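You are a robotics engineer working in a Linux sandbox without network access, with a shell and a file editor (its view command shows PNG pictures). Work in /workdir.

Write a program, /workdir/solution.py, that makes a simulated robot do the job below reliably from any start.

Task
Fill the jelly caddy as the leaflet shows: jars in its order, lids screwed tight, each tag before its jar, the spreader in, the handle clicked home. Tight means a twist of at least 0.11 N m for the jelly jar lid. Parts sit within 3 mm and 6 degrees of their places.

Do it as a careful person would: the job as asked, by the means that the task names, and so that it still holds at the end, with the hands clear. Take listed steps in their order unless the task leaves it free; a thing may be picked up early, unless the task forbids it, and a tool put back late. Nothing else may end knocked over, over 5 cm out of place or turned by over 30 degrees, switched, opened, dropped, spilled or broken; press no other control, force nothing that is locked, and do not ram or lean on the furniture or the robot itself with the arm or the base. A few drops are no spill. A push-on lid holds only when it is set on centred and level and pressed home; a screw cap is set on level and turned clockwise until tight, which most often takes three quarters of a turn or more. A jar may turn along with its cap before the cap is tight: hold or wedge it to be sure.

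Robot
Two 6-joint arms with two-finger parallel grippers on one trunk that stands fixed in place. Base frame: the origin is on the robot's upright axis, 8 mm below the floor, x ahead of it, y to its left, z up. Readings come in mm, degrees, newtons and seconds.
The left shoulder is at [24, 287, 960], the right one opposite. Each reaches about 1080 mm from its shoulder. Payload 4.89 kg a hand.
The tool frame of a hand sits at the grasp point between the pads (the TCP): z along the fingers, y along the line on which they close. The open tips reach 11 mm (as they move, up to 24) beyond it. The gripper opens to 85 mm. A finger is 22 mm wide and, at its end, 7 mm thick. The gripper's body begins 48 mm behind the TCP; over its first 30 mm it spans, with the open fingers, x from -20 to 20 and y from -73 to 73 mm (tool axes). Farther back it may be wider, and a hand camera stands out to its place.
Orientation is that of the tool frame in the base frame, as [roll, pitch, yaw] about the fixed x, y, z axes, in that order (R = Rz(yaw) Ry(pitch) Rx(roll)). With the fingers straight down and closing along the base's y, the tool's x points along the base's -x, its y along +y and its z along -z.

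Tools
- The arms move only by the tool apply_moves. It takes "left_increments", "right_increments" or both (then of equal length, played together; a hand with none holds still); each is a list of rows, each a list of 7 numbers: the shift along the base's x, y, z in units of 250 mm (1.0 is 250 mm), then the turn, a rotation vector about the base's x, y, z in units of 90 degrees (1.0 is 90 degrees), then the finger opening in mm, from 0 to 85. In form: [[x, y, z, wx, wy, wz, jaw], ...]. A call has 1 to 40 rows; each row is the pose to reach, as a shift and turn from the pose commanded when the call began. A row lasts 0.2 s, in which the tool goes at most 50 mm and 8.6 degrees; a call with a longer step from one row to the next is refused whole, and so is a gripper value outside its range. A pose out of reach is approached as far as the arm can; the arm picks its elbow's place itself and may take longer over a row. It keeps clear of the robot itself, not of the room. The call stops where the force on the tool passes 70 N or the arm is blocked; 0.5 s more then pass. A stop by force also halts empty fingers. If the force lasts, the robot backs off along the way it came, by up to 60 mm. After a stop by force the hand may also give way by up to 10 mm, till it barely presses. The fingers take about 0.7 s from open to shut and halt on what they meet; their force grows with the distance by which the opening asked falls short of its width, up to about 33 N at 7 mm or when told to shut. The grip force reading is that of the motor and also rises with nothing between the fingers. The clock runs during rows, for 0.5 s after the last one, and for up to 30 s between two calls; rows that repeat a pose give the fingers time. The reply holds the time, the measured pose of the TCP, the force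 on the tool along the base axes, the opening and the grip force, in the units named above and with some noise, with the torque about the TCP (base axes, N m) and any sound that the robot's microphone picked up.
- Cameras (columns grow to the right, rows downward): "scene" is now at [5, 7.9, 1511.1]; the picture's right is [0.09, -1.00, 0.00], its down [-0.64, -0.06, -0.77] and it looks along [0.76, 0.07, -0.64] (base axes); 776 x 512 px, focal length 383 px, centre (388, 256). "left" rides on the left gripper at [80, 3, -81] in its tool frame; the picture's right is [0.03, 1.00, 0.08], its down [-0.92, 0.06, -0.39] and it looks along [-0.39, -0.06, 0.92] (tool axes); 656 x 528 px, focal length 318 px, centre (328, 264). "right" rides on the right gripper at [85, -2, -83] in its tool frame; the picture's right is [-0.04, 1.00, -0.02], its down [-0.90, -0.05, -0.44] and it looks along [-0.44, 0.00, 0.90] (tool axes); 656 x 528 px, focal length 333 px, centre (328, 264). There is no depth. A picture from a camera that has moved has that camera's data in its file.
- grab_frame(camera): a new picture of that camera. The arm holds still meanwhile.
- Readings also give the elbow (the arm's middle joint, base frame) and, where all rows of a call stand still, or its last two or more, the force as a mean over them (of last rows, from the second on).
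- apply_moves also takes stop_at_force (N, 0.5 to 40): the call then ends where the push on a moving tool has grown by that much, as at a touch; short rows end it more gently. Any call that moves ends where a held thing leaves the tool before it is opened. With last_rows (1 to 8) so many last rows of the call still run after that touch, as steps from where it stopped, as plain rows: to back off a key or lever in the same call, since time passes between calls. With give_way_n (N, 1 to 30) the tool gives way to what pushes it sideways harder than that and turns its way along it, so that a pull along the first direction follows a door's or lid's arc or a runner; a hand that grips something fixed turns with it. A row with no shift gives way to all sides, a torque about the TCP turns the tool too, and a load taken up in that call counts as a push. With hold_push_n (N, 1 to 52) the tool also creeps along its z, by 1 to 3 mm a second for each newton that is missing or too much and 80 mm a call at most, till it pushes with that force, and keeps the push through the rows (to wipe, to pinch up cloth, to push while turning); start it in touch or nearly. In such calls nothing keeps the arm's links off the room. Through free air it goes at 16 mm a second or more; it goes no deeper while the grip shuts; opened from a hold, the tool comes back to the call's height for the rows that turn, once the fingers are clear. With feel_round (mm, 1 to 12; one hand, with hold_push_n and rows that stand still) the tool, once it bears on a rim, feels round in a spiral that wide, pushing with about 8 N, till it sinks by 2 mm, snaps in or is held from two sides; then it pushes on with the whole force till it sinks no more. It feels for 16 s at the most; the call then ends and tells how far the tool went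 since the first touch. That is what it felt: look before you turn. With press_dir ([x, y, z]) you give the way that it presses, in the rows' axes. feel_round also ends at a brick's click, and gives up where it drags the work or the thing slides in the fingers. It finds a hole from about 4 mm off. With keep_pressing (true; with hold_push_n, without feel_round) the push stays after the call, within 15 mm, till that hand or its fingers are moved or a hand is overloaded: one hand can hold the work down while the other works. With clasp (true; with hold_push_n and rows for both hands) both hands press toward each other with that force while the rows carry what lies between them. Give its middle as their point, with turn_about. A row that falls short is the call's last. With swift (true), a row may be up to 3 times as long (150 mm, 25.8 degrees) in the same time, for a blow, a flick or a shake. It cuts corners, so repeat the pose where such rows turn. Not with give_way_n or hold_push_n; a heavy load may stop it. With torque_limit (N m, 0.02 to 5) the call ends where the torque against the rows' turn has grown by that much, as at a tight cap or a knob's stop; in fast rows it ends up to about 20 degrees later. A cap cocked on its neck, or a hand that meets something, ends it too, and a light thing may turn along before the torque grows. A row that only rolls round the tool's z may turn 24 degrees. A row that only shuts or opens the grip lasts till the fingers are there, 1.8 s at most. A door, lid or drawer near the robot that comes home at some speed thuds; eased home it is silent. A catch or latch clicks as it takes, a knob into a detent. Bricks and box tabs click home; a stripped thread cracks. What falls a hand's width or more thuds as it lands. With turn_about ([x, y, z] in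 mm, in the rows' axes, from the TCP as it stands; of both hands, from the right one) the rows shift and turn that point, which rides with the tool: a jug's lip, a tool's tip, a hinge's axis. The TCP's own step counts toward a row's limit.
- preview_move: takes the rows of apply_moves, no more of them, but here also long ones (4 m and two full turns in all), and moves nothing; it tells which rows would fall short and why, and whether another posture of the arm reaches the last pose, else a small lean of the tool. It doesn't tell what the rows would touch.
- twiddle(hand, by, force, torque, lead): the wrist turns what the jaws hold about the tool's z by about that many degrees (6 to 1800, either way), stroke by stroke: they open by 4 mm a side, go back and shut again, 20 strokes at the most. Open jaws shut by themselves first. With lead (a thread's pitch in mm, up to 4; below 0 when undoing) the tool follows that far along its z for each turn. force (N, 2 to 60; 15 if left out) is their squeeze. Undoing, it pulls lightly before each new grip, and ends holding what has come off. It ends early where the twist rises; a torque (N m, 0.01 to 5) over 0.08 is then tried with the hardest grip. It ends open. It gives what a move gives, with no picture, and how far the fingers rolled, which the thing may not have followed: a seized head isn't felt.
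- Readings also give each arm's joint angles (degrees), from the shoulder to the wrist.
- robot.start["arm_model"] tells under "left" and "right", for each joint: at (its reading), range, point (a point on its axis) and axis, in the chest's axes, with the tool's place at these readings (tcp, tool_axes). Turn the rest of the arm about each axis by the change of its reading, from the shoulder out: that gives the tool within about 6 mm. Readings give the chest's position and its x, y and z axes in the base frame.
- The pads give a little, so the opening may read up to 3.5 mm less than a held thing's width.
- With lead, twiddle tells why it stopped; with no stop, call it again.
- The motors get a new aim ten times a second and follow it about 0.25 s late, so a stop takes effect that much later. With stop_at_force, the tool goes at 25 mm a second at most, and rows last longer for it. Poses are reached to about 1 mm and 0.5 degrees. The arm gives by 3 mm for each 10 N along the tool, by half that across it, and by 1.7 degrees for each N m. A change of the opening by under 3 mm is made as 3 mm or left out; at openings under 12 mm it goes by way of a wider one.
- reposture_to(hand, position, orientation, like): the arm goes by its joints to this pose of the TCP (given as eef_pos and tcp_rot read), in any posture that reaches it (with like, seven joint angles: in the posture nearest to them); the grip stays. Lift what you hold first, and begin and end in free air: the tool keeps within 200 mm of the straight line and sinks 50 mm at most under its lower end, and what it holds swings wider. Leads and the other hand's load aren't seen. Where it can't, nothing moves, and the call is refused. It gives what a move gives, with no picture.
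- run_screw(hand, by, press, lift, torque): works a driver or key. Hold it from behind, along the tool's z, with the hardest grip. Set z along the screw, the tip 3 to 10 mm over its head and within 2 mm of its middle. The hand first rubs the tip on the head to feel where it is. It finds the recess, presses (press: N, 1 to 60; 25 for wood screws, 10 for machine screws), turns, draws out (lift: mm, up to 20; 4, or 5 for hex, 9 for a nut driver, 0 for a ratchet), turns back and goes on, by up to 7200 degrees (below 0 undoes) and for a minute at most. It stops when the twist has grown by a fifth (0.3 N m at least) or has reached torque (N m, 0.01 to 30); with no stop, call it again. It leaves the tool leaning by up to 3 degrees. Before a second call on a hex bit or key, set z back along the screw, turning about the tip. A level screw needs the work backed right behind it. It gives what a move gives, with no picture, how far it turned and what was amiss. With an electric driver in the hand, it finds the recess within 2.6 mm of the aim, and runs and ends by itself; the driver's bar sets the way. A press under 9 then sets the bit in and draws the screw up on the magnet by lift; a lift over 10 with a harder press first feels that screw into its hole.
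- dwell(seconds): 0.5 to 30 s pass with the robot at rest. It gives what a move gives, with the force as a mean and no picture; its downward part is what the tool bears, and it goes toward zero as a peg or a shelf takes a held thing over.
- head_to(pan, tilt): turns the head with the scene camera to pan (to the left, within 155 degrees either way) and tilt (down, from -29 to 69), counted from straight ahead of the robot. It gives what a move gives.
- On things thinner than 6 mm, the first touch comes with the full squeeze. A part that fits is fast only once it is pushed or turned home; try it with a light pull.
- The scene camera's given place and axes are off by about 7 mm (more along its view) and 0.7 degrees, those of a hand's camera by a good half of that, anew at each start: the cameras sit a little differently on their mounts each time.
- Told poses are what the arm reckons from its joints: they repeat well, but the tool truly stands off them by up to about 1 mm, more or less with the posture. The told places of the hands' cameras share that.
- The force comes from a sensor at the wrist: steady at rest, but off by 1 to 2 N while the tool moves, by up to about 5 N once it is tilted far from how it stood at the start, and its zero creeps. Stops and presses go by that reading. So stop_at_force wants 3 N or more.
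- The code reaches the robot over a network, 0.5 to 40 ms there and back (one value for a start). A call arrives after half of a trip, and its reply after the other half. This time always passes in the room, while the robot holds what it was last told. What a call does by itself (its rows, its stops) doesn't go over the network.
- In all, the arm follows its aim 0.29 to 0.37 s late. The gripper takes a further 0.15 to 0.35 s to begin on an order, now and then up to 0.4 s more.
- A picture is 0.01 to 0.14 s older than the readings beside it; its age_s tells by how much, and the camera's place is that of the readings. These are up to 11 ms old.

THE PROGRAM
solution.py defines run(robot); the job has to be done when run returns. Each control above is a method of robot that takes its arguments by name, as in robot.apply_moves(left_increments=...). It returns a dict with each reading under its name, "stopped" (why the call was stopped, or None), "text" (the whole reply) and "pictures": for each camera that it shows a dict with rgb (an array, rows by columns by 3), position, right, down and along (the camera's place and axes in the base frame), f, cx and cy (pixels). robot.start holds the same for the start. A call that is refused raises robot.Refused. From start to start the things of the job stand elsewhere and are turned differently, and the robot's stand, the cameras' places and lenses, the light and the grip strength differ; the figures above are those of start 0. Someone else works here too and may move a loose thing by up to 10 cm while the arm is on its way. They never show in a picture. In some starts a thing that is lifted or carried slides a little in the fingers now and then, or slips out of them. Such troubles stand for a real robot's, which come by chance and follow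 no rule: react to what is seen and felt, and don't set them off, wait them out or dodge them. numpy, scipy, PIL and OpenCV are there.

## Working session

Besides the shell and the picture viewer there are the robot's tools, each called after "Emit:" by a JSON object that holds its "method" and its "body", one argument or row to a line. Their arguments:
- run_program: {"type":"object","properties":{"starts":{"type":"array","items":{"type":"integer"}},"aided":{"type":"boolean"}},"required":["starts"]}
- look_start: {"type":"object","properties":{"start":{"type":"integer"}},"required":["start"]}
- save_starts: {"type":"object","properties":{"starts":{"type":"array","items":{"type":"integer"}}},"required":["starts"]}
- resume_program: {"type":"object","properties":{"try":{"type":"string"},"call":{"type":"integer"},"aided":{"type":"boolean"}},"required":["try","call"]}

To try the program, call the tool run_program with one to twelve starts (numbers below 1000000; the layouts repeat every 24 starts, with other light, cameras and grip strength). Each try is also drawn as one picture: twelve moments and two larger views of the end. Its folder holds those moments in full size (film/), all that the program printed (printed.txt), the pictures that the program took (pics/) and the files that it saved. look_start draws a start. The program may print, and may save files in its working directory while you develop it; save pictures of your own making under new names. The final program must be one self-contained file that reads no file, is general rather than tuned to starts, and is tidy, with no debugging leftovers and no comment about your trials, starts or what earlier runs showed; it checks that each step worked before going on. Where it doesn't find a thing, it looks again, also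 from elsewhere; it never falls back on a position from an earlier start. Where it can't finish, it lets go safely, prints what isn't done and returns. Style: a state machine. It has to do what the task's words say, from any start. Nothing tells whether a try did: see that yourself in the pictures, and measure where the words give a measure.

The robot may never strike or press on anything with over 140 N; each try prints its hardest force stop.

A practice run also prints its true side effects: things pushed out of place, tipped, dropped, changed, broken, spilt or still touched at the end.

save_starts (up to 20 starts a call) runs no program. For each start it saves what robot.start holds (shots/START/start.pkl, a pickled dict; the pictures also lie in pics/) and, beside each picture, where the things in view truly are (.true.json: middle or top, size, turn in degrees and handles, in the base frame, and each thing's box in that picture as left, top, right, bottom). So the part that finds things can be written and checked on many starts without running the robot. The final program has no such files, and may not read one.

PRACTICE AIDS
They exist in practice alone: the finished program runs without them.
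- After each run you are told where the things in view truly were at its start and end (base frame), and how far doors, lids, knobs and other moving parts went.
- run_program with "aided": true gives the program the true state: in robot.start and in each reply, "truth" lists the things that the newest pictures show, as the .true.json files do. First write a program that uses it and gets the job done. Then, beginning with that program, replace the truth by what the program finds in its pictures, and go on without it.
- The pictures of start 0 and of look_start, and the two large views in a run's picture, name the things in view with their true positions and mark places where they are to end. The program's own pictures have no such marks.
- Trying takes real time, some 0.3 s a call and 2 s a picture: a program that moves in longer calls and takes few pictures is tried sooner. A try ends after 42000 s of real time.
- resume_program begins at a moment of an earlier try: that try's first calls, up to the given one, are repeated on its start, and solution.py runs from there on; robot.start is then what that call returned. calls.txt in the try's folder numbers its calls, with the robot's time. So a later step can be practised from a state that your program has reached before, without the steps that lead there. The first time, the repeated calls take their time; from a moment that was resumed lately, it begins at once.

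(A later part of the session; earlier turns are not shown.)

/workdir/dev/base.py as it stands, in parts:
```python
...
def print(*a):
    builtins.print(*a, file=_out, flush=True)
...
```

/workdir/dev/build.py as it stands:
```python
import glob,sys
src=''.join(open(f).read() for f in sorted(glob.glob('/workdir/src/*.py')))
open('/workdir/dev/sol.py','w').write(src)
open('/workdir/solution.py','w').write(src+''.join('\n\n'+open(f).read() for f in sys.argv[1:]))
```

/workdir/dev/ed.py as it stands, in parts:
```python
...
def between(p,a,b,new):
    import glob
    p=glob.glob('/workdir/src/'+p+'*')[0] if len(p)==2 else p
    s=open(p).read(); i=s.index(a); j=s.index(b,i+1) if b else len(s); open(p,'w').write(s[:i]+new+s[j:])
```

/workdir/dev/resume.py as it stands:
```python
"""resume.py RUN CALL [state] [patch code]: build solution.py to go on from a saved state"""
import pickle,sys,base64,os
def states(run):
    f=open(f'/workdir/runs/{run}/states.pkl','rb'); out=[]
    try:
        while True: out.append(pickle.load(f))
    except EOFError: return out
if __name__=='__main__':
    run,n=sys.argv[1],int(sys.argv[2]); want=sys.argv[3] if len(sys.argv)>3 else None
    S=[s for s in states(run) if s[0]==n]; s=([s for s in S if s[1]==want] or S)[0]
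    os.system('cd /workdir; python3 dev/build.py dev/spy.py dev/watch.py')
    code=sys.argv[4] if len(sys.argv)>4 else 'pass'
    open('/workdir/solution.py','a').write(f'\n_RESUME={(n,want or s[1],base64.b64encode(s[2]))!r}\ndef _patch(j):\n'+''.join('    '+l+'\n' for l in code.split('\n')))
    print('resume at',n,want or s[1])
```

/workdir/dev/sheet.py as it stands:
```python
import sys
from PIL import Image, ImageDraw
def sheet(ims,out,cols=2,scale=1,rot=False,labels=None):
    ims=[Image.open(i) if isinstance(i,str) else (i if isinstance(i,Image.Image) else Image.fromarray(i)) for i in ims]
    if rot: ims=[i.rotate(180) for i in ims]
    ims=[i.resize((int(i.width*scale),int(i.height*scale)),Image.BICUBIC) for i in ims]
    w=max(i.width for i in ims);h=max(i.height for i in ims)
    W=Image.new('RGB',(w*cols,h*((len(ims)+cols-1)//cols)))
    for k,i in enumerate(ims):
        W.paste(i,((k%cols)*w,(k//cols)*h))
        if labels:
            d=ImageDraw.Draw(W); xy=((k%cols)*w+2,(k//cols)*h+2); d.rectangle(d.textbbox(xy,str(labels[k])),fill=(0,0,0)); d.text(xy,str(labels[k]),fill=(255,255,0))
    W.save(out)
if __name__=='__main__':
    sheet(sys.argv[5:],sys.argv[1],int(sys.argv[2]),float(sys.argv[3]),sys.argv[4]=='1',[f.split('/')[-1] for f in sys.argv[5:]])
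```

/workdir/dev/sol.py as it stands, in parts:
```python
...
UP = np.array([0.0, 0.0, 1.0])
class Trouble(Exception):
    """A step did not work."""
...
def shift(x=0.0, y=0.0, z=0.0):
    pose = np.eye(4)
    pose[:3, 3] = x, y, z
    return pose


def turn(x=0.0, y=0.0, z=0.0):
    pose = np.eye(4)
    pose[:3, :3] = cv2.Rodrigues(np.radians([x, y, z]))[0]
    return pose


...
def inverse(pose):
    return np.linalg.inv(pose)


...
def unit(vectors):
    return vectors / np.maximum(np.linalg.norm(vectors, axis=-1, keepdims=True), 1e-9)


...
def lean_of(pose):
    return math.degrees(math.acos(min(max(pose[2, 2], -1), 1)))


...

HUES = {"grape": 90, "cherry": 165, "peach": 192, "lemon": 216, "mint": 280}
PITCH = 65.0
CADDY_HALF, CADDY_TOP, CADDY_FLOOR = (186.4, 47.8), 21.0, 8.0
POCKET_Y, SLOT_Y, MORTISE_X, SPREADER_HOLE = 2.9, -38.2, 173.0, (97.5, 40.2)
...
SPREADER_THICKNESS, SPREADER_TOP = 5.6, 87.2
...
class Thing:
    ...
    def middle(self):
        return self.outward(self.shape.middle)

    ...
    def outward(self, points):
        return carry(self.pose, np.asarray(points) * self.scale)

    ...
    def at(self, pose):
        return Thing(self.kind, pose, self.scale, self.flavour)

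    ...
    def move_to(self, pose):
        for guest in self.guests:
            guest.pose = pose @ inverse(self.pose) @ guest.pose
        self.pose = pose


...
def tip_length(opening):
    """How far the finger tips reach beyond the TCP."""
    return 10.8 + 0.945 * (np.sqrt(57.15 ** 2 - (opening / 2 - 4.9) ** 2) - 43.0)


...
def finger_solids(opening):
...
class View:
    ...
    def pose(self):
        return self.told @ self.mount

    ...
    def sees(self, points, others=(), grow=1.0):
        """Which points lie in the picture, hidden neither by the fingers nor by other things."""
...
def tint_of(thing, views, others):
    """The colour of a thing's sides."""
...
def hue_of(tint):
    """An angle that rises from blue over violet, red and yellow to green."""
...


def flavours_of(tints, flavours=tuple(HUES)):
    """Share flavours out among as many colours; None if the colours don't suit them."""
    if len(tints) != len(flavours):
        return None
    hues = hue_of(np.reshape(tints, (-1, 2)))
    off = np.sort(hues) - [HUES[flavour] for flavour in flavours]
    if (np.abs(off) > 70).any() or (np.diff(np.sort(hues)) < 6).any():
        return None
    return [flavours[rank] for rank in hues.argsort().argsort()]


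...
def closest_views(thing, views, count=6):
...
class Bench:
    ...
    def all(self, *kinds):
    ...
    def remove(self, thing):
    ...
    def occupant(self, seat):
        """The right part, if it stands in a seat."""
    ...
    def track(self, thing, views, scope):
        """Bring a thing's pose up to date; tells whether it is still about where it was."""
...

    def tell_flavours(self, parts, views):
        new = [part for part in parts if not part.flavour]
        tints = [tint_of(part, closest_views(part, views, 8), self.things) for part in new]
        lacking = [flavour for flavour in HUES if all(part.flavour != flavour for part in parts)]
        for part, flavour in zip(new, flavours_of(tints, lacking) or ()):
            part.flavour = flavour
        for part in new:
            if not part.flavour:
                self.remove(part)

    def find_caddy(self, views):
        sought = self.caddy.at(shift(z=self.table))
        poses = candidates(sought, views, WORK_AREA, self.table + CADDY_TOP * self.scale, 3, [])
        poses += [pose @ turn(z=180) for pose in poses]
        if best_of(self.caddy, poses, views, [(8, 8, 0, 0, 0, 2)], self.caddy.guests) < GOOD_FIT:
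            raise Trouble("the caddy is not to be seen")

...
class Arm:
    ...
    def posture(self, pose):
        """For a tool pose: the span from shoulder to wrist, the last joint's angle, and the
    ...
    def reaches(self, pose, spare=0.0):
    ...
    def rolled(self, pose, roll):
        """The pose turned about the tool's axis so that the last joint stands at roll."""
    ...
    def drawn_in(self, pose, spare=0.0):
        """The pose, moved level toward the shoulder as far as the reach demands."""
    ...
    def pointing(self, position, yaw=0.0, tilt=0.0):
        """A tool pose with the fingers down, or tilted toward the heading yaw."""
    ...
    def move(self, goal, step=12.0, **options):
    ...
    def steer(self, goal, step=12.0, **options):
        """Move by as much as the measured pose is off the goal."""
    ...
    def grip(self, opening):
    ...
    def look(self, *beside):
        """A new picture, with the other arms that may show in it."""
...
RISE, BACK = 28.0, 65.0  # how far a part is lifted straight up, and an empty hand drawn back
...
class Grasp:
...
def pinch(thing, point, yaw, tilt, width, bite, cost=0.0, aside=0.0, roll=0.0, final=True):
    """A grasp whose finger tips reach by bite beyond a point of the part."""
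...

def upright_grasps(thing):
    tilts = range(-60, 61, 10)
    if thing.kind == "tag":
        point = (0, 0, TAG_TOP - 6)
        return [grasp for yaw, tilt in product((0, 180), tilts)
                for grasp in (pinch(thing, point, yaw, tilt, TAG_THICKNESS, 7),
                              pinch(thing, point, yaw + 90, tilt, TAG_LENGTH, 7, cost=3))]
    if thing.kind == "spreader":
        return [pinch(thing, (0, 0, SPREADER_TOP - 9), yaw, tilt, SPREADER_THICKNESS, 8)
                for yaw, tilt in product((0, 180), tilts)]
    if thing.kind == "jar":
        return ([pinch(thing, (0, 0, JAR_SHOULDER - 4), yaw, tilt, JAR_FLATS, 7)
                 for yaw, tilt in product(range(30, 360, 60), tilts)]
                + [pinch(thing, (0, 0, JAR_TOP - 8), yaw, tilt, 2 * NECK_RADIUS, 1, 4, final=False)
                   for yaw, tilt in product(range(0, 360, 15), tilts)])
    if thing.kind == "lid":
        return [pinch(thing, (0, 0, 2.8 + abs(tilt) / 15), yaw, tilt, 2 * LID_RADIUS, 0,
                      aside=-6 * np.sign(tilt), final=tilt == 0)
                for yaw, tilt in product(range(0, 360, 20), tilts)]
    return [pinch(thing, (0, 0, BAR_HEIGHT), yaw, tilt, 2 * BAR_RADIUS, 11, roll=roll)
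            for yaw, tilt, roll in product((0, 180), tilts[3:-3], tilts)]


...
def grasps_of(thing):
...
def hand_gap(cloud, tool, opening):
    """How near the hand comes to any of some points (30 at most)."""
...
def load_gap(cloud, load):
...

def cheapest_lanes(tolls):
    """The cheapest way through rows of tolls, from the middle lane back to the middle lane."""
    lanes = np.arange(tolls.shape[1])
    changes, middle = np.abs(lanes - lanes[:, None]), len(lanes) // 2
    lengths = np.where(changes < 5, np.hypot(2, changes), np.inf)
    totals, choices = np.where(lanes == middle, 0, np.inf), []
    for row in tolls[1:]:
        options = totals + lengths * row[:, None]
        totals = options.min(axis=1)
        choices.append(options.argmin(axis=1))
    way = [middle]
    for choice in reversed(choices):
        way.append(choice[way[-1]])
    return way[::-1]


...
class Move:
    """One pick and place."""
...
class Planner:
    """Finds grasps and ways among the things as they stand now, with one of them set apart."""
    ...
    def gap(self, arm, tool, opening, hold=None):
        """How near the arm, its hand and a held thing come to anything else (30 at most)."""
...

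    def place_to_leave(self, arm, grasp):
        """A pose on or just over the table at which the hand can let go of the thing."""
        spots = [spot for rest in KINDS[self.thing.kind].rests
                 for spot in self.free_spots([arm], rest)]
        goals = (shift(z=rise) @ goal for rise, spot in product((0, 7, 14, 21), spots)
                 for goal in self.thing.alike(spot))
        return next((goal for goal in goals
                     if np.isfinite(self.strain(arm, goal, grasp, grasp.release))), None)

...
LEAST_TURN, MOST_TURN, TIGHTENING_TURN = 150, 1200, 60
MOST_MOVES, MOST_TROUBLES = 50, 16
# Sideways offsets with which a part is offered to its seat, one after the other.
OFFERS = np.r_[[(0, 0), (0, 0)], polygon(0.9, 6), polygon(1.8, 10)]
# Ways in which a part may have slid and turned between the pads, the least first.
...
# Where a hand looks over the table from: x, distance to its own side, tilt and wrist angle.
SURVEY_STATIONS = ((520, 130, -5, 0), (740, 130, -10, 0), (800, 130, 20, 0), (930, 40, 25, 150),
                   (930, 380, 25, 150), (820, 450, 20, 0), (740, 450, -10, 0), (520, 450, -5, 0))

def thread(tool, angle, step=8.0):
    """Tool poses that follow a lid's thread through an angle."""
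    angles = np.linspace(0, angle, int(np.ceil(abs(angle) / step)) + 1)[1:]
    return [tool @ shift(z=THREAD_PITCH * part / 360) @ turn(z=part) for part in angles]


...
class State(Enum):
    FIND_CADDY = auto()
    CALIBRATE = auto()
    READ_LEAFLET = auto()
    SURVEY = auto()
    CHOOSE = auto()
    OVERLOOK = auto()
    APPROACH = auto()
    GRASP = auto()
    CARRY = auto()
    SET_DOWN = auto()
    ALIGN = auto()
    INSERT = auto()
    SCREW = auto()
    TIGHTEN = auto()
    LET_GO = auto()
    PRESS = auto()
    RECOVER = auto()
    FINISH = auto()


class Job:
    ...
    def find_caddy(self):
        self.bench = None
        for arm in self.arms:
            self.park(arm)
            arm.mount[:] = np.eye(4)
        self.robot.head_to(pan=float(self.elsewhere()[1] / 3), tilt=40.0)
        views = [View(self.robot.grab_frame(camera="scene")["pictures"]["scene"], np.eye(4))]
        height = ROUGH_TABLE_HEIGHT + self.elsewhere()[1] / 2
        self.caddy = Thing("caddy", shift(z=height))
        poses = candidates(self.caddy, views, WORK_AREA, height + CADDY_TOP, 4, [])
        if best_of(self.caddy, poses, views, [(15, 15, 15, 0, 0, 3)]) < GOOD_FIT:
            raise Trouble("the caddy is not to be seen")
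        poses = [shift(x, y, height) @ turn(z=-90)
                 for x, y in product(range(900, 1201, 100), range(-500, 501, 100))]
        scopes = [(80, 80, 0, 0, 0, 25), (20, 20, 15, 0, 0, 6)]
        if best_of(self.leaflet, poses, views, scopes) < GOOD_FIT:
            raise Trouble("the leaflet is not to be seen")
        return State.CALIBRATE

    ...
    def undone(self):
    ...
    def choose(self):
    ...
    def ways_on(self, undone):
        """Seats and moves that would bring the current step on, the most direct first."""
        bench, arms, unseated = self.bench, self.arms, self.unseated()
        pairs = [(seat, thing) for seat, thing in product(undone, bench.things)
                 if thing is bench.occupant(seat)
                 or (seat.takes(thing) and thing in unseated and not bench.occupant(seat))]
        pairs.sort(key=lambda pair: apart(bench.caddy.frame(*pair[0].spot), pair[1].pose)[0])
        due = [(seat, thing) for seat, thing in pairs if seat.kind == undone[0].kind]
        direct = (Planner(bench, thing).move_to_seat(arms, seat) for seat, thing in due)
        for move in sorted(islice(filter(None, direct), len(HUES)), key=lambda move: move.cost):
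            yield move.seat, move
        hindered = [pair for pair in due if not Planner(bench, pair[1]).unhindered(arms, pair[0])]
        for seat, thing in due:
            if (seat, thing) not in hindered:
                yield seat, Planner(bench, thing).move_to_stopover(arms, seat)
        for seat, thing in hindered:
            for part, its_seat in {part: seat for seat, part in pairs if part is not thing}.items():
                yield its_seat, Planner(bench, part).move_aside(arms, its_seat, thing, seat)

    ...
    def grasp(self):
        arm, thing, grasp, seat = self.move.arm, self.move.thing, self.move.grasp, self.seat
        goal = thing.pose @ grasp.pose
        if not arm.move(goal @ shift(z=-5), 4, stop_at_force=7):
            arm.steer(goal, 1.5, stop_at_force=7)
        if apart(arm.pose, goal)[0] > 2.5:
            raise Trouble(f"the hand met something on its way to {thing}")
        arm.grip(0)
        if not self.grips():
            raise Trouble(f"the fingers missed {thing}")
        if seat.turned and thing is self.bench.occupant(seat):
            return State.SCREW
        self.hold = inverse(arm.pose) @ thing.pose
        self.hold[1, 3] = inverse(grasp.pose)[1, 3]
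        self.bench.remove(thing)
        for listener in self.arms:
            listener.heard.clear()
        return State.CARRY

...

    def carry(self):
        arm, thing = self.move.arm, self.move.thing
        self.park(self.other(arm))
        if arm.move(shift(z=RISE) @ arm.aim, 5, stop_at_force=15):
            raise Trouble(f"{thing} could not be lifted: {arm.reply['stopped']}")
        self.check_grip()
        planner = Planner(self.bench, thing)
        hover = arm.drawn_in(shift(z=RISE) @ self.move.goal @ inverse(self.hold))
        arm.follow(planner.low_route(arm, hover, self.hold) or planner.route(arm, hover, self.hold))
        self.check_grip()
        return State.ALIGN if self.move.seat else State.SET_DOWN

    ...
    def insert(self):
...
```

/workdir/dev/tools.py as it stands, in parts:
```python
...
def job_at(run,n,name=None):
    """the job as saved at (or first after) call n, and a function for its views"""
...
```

```bash
cd /workdir/dev && export OMP_NUM_THREADS=1 && cat > cover.py <<'E'
from tools import *
import copy
J,views=job_at('024_start16',0,'choose'); B=J.bench; V0={v.rec['side']:v for v in views(0,60,['survey'])}
def cover(ST):
    V=[]
    for arm in J.arms:
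        for x,y,tilt,roll in ST:
            p=arm.pointing((x,y*arm.sign,B.table+270),0,tilt); p=arm.rolled(p,roll*arm.sign) if roll else p; p=arm.drawn_in(p,5)
            if not arm.reaches(p): print('unreach',x,y,arm.posture(p)); continue
            v=copy.copy(V0[arm.side]); v.focal=335; v.told=p@arm.camera; v.hands=[(p,finger_solids(85))]; V.append(v)
    for x in range(1140,370,-70):
        row=''
        for y in range(0,800,60):
            t=Thing('jar',shift(x,y,B.table)); full=[v for v in V if v.sees(t.skin).mean()>.8]
            ob=[v for v in full if np.hypot(*unit(v.eye-t.middle)[:2])>.35]; row+=f' {len(full):2d}/{len(ob):<2d}'
        print(f'{x:5d}',row)
cover(SURVEY_STATIONS); print()
cover(((420,290,20,0),(520, 130, -5, 0), (740, 130, -10, 0), (800, 130, 20, 0), (930, 40, 25, 150),(930, 380, 25, 150), (820, 450, 20, 0), (740, 450, -10, 0),(700,680,5,0),(580,680,-10,0), (520, 450, -5, 0)))
E
python3 cover.py
```

```text
 1140   7/7   6/6   7/7   6/6   4/4   4/4   2/2   2/2   2/2   2/2   1/1   0/0   0/0   1/1 
 1070   8/6   7/6   7/7   7/7   6/6   4/4   4/4   3/2   3/3   2/2   1/1   1/1   1/1   1/1 
 1000   5/3   5/4   5/4   5/5   5/5   5/5   4/3   3/2   3/2   2/2   2/2   1/1   1/1   1/1 
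  930   5/3   5/4   6/5   6/6   6/6   5/4   5/4   4/3   3/2   3/2   2/2   1/1   1/1   0/0 
  860   5/3   5/4   5/5   6/6   4/4   4/4   4/3   3/3   3/2   3/3   1/1   1/1   1/1   0/0 
  790   8/8   7/7   6/4   5/3   4/4   5/5   4/4   3/2   2/1   3/3   2/2   1/1   1/1   0/0 
  720   3/3   3/2   4/3   4/3   3/2   2/2   3/2   2/1   2/1   2/1   1/1   1/1   1/1   0/0 
  650   2/2   4/3   4/3   5/4   3/2   2/2   4/3   3/2   2/1   2/1   1/1   1/1   1/1   0/0 
  580   3/3   3/3   3/3   3/2   3/3   3/3   2/2   2/2   2/1   2/2   2/2   1/1   1/1   0/0 
  510   2/2   2/1   2/1   2/1   2/1   2/2   2/1   1/0   1/0   1/0   1/1   1/1   0/0   0/0 
  440   2/2   2/1   1/0   2/1   2/1   2/2   2/1   1/0   1/0   1/0   1/1   1/1   0/0   0/0 

 1140   8/8   7/7   8/8   7/7   5/5   6/6   4/4   3/3   3/3   3/3   1/1   0/0   0/0   1/1 
 1070   9/7   8/7   8/8   8/8   8/8   6/6   6/6   4/3   5/5   4/4   2/2   2/2   2/2   2/2 
 1000   5/3   6/5   6/5   7/7   7/7   7/7   5/4   4/3   4/3   3/3   3/3   2/2   2/2   2/2 
  930   5/3   6/5   8/7   8/8   8/8   7/6   7/6   5/4   4/3   4/3   3/3   2/2   2/2   1/1 
  860   5/3   6/5   7/7   8/8   5/5   6/6   6/5   5/5   3/2   4/4   2/2   2/2   3/3   2/2 
  790   9/9   8/8   8/6   6/4   5/5   6/6   6/6   5/4   3/2   5/5   4/4   4/4   4/4   2/2 
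  720   4/4   4/3   6/5   5/4   4/3   3/3   5/4   4/3   3/2   3/2   4/4   4/3   3/2   2/2 
  650   4/4   6/5   5/4   6/5   4/3   3/3   6/5   6/5   5/4   5/4   4/3   4/3   3/2   2/1 
  580   5/5   4/4   4/4   4/3   4/4   4/4   4/4   4/4   4/3   4/4   4/3   2/1   2/1   1/0 
  510   3/3   3/2   3/2   3/2   3/2   3/3   3/2   3/2   3/2   3/2   2/1   2/1   1/0   1/0 
  440   2/2   3/2   2/1   3/2   3/2   3/3   3/2   3/2   3/2   2/1   2/1   2/1   1/0   1/1 
```

```bash
cd /workdir && export OMP_NUM_THREADS=1 && cat > /tmp/e.py <<'E'
import sys; sys.path.insert(0,'dev'); from ed import *
between('70','SURVEY_STATIONS = ','\n\ndef thread','''SURVEY_STATIONS = ((420, 230, 20, 0), (520, 130, -5, 0), (740, 130, -10, 0), (800, 130, 20, 0),
                   (930, 40, 25, 150), (930, 380, 25, 150), (820, 450, 20, 0), (740, 450, -10, 0),
                   (520, 450, -5, 0), (730, 680, 10, 0), (600, 680, -10, 0), (420, 620, 20, 0))
''')
sub('70','''        poses = [shift(x, y, height) @ turn(z=-90)
                 for x, y in product(range(900, 1201, 100), range(-500, 501, 100))]
''','''        poses = [shift(*(self.caddy.middle[:2] + behind), height) @ turn(z=-90)
                 for behind in product(range(100, 501, 100), range(-400, 401, 100))]
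''')
# towing
sub('60','''    if thing.kind == "spreader":
        return [pinch(thing, (0, 0, SPREADER_TOP - 9)''','''    if thing.kind == "caddy":
        return [pinch(thing, (PITCH * k, POCKET_Y, CADDY_TOP), yaw, tilt, POCKET_WALL, 8, 9 * abs(k))
                for k, yaw, tilt in product((-1.5, -0.5, 0.5, 1.5), (90, 270), range(-25, 26, 5))]
    if thing.kind == "spreader":
        return [pinch(thing, (0, 0, SPREADER_TOP - 9)''')
sub('20','''PITCH = 65.0
''','''PITCH, POCKET_WALL = 65.0, 20.0
''')
sub('60','''    def place_to_leave(''','''    def move_into_reach(self, arms, seats):
        """A move that slides the caddy no farther than it takes to turn the lids in some seats."""
        bench, caddy = self.bench, self.bench.caddy
        rest = np.concatenate([bench.clutter] + [thing.skin for thing in bench.things
                                                 if thing not in (caddy, *caddy.guests)])
        grasps = grasps_of(caddy)
        for jar in (guest for guest in caddy.guests if guest.kind == "jar"):
            seated = inverse(caddy.pose) @ jar.pose
            grasps += [Grasp(seated @ grasp.pose, grasp.width, grasp.cost + 9 + abs(seated[0, 3]) / 7)
                       for grasp in grasps_of(jar) if grasp.final]
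        for step in sorted(product(range(-120, 1, 4), range(-60, 61, 4)), key=np.linalg.norm):
            way = [shift(*np.multiply(step, part)) @ caddy.pose for part in np.linspace(0, 1, 5)]
            if (upright_in_reach(arms, caddy.at(way[-1]), seats, 6)
                    and all(load_gap(rest, caddy.at(pose)) > 4 for pose in way[1:])):
                for grasp, arm in product(sorted(grasps, key=lambda grasp: grasp.cost), arms):
                    tool = caddy.pose @ grasp.pose
                    gaps = [self.gap(arm, tool @ shift(z=-back), grasp.opening)
                            for back in np.linspace(0, BACK, 4)]
                    gaps += [hand_gap(rest, pose @ grasp.pose, grasp.opening) for pose in way]
                    if arm.reaches(tool, 2) and min(gaps) > 1:
                        return Move(arm, caddy, grasp, way[-1], grasp.cost)
                break
        return None

    def place_to_leave(''')
sub('60','''def cheapest_lanes(''','''def upright_in_reach(arms, caddy, seats, spare):
    """Whether a hand can stand upright over each of some seats, as it must to turn a lid."""
    points = [caddy.outward(seat.spot) + (RISE + tip_length(0)) * UP for seat in seats]
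    return all(any(arm.reaches(arm.pointing(point), spare) for arm in arms) for point in points)


def cheapest_lanes(''')
sub('70','''    CARRY = auto()
''','''    DRAW_NEAR = auto()
    CARRY = auto()
''')
sub('70','''        pairs = [(seat, thing) for seat, thing in product(undone, bench.things)
''','''        lids = [seat for seat in undone if seat.kind == "lid"]
        if not upright_in_reach(arms, self.caddy, lids, 2.5):
            yield lids[0], Planner(bench).move_into_reach(arms, lids)
        pairs = [(seat, thing) for seat, thing in product(undone, bench.things)
''')
sub('70','''        if seat.turned and thing is self.bench.occupant(seat):
''','''        if thing is self.caddy:
            return State.DRAW_NEAR
        if seat.turned and thing is self.bench.occupant(seat):
''')
sub('70','''    def carry(self):
''','''    def draw_near(self):
        """Slide the caddy over the table, to where the lids can be turned."""
        arm, caddy = self.move.arm, self.caddy
        hold = inverse(arm.pose) @ caddy.pose
        stopped = arm.steer(self.move.goal @ inverse(hold), 2, stop_at_force=20)
        caddy.move_to(shift(*(arm.pose @ hold - caddy.pose)[:2, 3]) @ caddy.pose)
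        arm.grip(self.move.grasp.opening)
        arm.move(arm.aim @ shift(z=-BACK))
        if stopped or not self.bench.track(caddy, [arm.look()], (8, 8, 0, 0, 0, 6)):
            raise Trouble("the caddy did not slide as it should")
        self.move = None
        return State.CHOOSE

    def carry(self):
''')
E
python3 /tmp/e.py && python3 dev/build.py && cd dev && cat > x.py <<'E'
from tools import *
import time
N=[s[0] for s in states('024_start13') if s[1]=='choose']
for n in (N[0],N[5],N[-4]):
    J,_=job_at('024_start13',n,'choose'); J.doubt=None; J.bench.suspects=[]; t0=time.time(); J.choose(); m=J.move
    print(n,m.thing,m.arm.side,m.grasp.width,m.grasp.pose[:3,3],180-lean_of(m.grasp.pose),(m.goal-m.thing.pose)[:3,3],time.time()-t0)
E
python3 x.py & cat > x2.py <<'E'
from tools import *
import collections
H=collections.defaultdict(list); G=[]
for f in sorted(glob.glob('../runs/0[12][2459]*/states.pkl')):
    run=f.split('/')[2]; S=states(run); pairs=[(a[0],b[0]) for a,b in zip(S,S[1:]) if a[1]=='survey' and b[1]=='choose']
    if run in('022_start99','024_start16'): continue
    for w,(a,b) in (('first',pairs[0]),('last',pairs[-1])):
        J,views=job_at(run,b,'choose'); V=views(a,b,['survey']); B=J.bench
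        for k in('tag','jar'):
            T={t.flavour:tint_of(t,closest_views(t,V,8),B.things) for t in B.all(k)}; h=[hue_of(T[f]) for f in HUES]
            H[k,w].append(h+[np.linalg.norm(T[f]) for f in HUES]+[np.diff(h).min()])
for k,v in H.items(): print(k,len(v)); print(np.percentile(v,[0,50,100],axis=0))
E
python3 x2.py; wait
```

```text
68 the mint tag right 4.777676680936886 [ 2.97  0.   44.45] 10.000000000000028 [ 15.23 156.03   1.95] 3.6402523517608643
181 the grape jar left 42.901586522698565 [-0.   -0.   53.37] 0.0 [143.06 106.95   7.8 ] 6.495643377304077
393 the lid left 40.171485562163205 [-0.    0.   24.96] 0.0 [171.44  20.4   63.18] 4.548551321029663
('tag', 'first') 32
[[ 77.49 151.99 193.4  212.65 257.3    0.22   0.61   0.63   0.57   0.23  12.61]
 [ 90.26 173.63 203.33 218.66 274.72   0.34   0.81   0.92   0.84   0.31  15.52]
 [126.26 186.54 209.51 222.74 290.48   0.44   1.09   1.25   1.12   0.43  22.54]]
('jar', 'first') 32
[[ 78.69 149.13 179.05 212.2  274.84   0.15   0.5    0.54   0.62   0.3   13.8 ]
 [ 87.82 170.57 196.89 218.81 287.1    0.24   0.66   0.89   1.     0.39  21.69]
 [109.73 185.22 206.67 222.39 302.29   0.31   0.86   1.48   1.8    0.53  29.92]]
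('tag', 'last') 32
[[ 66.61 146.73 183.49 212.77 256.05   0.21   0.56   0.45   0.59   0.21  11.36]
 [ 80.16 167.43 203.7  220.98 285.12   0.37   0.75   0.86   0.77   0.32  16.88]
 [114.73 185.58 211.   225.22 304.83   0.48   1.05   1.21   1.07   0.41  24.09]]
('jar', 'last') 32
[[ 83.83 159.4  190.6  214.89 242.62   0.23   0.62   0.71   1.     0.35   9.98]
 [103.03 182.23 204.95 220.06 255.95   0.34   1.     1.35   1.28   0.45  14.88]
 [124.13 194.65 210.64 222.8  290.87   0.47   1.37   1.7    1.77   0.69  25.79]]
```

```bash
cd /workdir && export OMP_NUM_THREADS=1 && cat > /tmp/e.py <<'E'
import sys; sys.path.insert(0,'dev'); from ed import *
between('45','''    def tell_flavours(''','''    def find_caddy(''','''    def tell_flavours(self, parts, views):
        """Name the new parts by their colours, then once more all that stand upright."""
        tints = {part: tint_of(part, closest_views(part, views, 8), self.things) for part in parts}
        coloured = [part for part in parts if np.linalg.norm(tints[part]) > 0.08]
        for group in ([part for part in coloured if not part.flavour],
                      [part for part in coloured if lean_of(part.pose) < 5]):
            taken = [part.flavour for part in parts if part not in group]
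            free = [flavour for flavour in HUES if flavour not in taken]
            flavours = flavours_of([tints[part] for part in group], free, 50)
            for part, flavour in zip(group, flavours or ()):
                part.flavour = flavour
        for part in parts:
            if not part.flavour:
                self.remove(part)

''')
sub('40','def flavours_of(tints, flavours=tuple(HUES)):','def flavours_of(tints, flavours=tuple(HUES), tolerance=70):')
sub('40','(np.abs(off) > 70).any()','(np.abs(off) > tolerance).any()')
sub('20','"grape": 90, "cherry": 165, "peach": 192, "lemon": 216, "mint": 280','"grape": 92, "cherry": 167, "peach": 195, "lemon": 217, "mint": 277')
E
python3 /tmp/e.py && python3 dev/build.py && cd dev && cat > x2.py <<'E'
from tools import *
N=[s[0] for s in states('024_start13') if s[1]=='choose']
J,_=job_at('024_start13',N[0],'choose'); B=J.bench; c=B.caddy; P=Planner(B); lids=[s for s in J.seats if s.kind=='lid']
print([(d,upright_in_reach(J.arms,c.at(shift(d)@c.pose),lids,6)) for d in range(0,-50,-8)])
for t in B.things: print(t,t.middle.round(),round(load_gap(t.skin,c)),end='; ')
print(load_gap(B.clutter,c))
for g in grasps_of(c)[:44:3]:
    tool=c.pose@g.pose; print(g.pose[:3,3].round(),round(180-lean_of(tool)),[(bool(a.reaches(tool,2)),round(P.gap(a,tool,g.opening),1)) for a in J.arms])
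E
python3 x2.py | sed 's/np\.\(float64\)\?//g'
```

```text
[(0, False), (-8, False), (-16, False), (-24, False), (-32, True), (-40, True), (-48, True)]
the caddy [889.  87. 729.] 0; the leaflet [1174.   83.  852.] 30; the holder [ 845. -258.  726.] 30; the spreader [ 876. -309.  767.] 30; the mint tag [ 854. -200.  741.] 30; the lemon tag [ 865. -254.  741.] 30; the grape tag [ 813. -208.  741.] 30; the peach tag [ 835. -317.  741.] 30; the cherry tag [ 824. -262.  741.] 30; the handle [1019.   94.  782.] 30; the lemon jar [710. 258. 748.] 30; the peach jar [845. 432. 748.] 30; the cherry jar [947. 297. 748.] 17; the mint jar [1041.  561.  748.] 30; the grape jar [733. 106. 748.] 30; the lid [1017. -192.  724.] 30; the lid [ 747. -320.  724.] 30; the lid [856. 562. 724.] 30; the lid [826. 355. 724.] 30; the lid [ 744. -200.  724.] 30; 1.0637562231082782
[-32.   3.  36.] 0 [(False, 1.6), (True, 1.6)]
[32.  3. 36.] 0 [(False, (0.8)), (True, (0.8))]
[32.  1. 36.] 5 [(False, 1.6), (True, 1.6)]
[-32.   4.  36.] 5 [(False, 1.6), (True, 1.6)]
[-32.   0.  36.] 10 [(False, 1.6), (True, 1.6)]
[32.  0. 36.] 10 [(False, 1.6), (True, 1.6)]
[32.  6. 36.] 10 [(False, 1.6), (False, 1.6)]
[32. -1. 36.] 15 [(True, 1.6), (True, 1.6)]
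[-32.   7.  36.] 15 [(False, 1.6), (False, 1.6)]
[32.  7. 36.] 15 [(False, (-23.7)), (False, (-23.7))]
[32. -3. 35.] 20 [(True, 1.6), (True, 1.6)]
[32.  8. 35.] 20 [(False, 1.6), (False, 1.6)]
[-32.  -4.  35.] 25 [(True, (-2.5)), (True, (-2.5))]
[32. -4. 35.] 25 [(True, (1.4)), (True, (1.4))]
[32. 10. 35.] 25 [(False, (-2.0)), (False, (-2.0))]
```

```bash
cd /workdir && export OMP_NUM_THREADS=1 && cat > /tmp/e.py <<'E'
import sys; sys.path.insert(0,'dev'); from ed import *
between('60','''    def move_into_reach(''','''    def place_to_leave(''','''    def move_into_reach(self, arms, seats):
        """A move that slides the caddy no farther than it takes to turn the lids in some seats."""
        bench, caddy = self.bench, self.bench.caddy
        skins = [thing.skin for thing in bench.things if thing not in (caddy, *caddy.guests)]
        rest = np.concatenate([*skins, bench.clutter[bench.clutter[:, 2] > bench.table + 40]])
        for step in sorted(product(range(-120, 1, 4), range(-60, 61, 4)), key=np.linalg.norm):
            way = [shift(*np.multiply(step, part / 4)) @ caddy.pose for part in range(1, 5)]
            if (upright_in_reach(arms, caddy.at(way[-1]), seats, 6)
                    and all(load_gap(rest, caddy.at(pose)) > 4 for pose in way)):
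                break
        else:
            return None
        for grasp, arm in product(grasps_of(caddy), arms):
            tool = caddy.pose @ grasp.pose
            gaps = [self.gap(arm, tool @ shift(z=-back), grasp.opening)
                    for back in np.linspace(0, BACK, 4)]
            gaps += [hand_gap(rest, pose @ grasp.pose, grasp.opening) for pose in way]
            if arm.reaches(tool, 2) and min(gaps) > 1:
                return Move(arm, caddy, grasp, way[-1], np.linalg.norm(step))
        return None

''')
between('60','''    if thing.kind == "caddy":
        return [pinch''','''    if thing.kind == "spreader":
        return [pinch(thing, (0, 0, SPREADER_TOP - 9)''','''    if thing.kind == "caddy":
        return towing_grasps(thing)
''')
sub('60','''def upright_grasps(thing):
''','''def towing_grasps(caddy):
    """Grasps near the caddy's middle: on a wall between two pockets, or on a jar in one."""
    grasps = [pinch(caddy, (PITCH * k, POCKET_Y, CADDY_TOP), yaw, tilt, POCKET_WALL, 8)
              for k, yaw, tilt in product((-0.5, 0.5), (90, 270), range(-25, 26, 5))]
    for jar in (guest for guest in caddy.guests if guest.kind == "jar"):
        seated = inverse(caddy.pose) @ jar.pose
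        grasps += [Grasp(seated @ grasp.pose, grasp.width, grasp.cost + 3 + abs(seated[0, 3]))
                   for grasp in upright_grasps(jar) if grasp.final]
    return grasps


def upright_grasps(thing):
''')
sub('70','''            yield lids[0], Planner(bench).move_into_reach(arms, lids)
''','''            move = Planner(bench).move_into_reach(arms, lids)
            if move and (move.cost < SHORT_SLIDE or undone[0] in lids):
                yield lids[0], move
''')
sub('70','''MOST_MOVES, MOST_TROUBLES = 50, 16
''','''MOST_MOVES, MOST_TROUBLES = 50, 16
SHORT_SLIDE = 42.0  # a longer slide of the caddy is put off until the jars are out of its way
''')
E
python3 /tmp/e.py && python3 dev/build.py && awk 'length>100{print FILENAME": "FNR": "$0}' src/*.py; cd dev && python3 x.py; cd ..; python3 dev/resume.py 024_start13 393 choose "j.bench.suspects=[]; j.doubt=None"
```

```text
src/45_bench.py: 195:                 support = fit(tag, closest_views(tag, views), (6, 1, 7, 2, 10, 1), self.things, middle)
68 the caddy left 19.500721146681165 [-31.69   2.83  36.45] 0.0 [-32.   0.   0.] 0.11815571784973145
181 the caddy left 19.500721146681165 [-31.69   2.83  36.45] 0.0 [-32.   0.   0.] 0.11479926109313965
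393 the caddy left 42.901586522698565 [-0.    2.83 62.63] 1.909095914243153e-06 [-32.   0.   0.] 1.6122610569000244
resume at 393 choose
```

Emit:
{"method": "resume_program", "body": {
  "try": "024_start13",
  "call": 393,
  "aided": true
}}

```text
start 13: the program ran to its end; ended at 1663 s after 254 calls; force stops 0; side effects: none; picture: runs/026_start13/film.png
truly, at the start (base frame, mm): jelly caddy middle [889.0, 87.0, 729.0], turned -83.0 degrees; grape jelly jar middle [733.0, 106.0, 749.0], turned -173.0 degrees; grape tag middle [813.0, -208.0, 741.0], turned 101.0 degrees; cherry jelly jar middle [947.0, 298.0, 749.0], turned -157.0 degrees; cherry tag middle [824.0, -263.0, 741.0], turned -79.0 degrees; peach jelly jar middle [845.0, 432.0, 749.0], turned -127.0 degrees; peach tag middle [835.0, -317.0, 741.0], turned 101.0 degrees; lemon jelly jar middle [711.0, 257.0, 749.0], turned -104.0 degrees; lemon tag middle [865.0, -254.0, 741.0], turned -79.0 degrees; mint jelly jar middle [1041.0, 561.0, 749.0], turned 91.0 degrees; mint tag middle [854.0, -200.0, 741.0], turned 101.0 degrees; wooden spreader middle [876.0, -309.0, 767.0], turned 101.0 degrees; jelly jar lid middle [1017.0, -191.0, 725.0], turned 60.0 degrees; jelly jar lid middle [747.0, -319.0, 725.0], turned 130.0 degrees; jelly jar lid middle [744.0, -199.0, 725.0], turned 47.0 degrees; jelly jar lid middle [857.0, 562.0, 725.0], turned 29.0 degrees
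truly, at the end (base frame, mm): jelly caddy middle [861.0, 87.0, 729.0], turned -82.0 degrees; grape jelly jar middle [847.0, 212.0, 756.0], turned 156.0 degrees; grape tag middle [807.0, 207.0, 743.0], turned -82.0 degrees; cherry jelly jar middle [855.0, 149.0, 756.0], turned -145.0 degrees; cherry tag middle [815.0, 144.0, 743.0], turned 98.0 degrees; peach jelly jar middle [863.0, 87.0, 756.0], turned 155.0 degrees; peach tag middle [824.0, 82.0, 743.0], turned 98.0 degrees; lemon jelly jar middle [872.0, 25.0, 756.0], turned -145.0 degrees; lemon tag middle [832.0, 19.0, 743.0], turned -82.0 degrees; mint jelly jar middle [880.0, -38.0, 756.0], turned 35.0 degrees; mint tag middle [841.0, -43.0, 743.0], turned -82.0 degrees; wooden spreader middle [912.0, -2.0, 769.0], turned -82.0 degrees; jelly jar lid middle [863.0, 87.0, 783.0], turned -16.0 degrees; jelly jar lid middle [880.0, -38.0, 783.0], turned 97.0 degrees; jelly jar lid middle [872.0, 25.0, 783.0], turned 14.0 degrees; jelly jar lid middle [855.0, 149.0, 783.0], turned -44.0 degrees
Tightened the peach lid to 0.18 N m.
Tightened the mint lid to 0.17 N m.
Tightened the lemon lid to 0.18 N m.
The handle clicked home.
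The caddy is filled.
```

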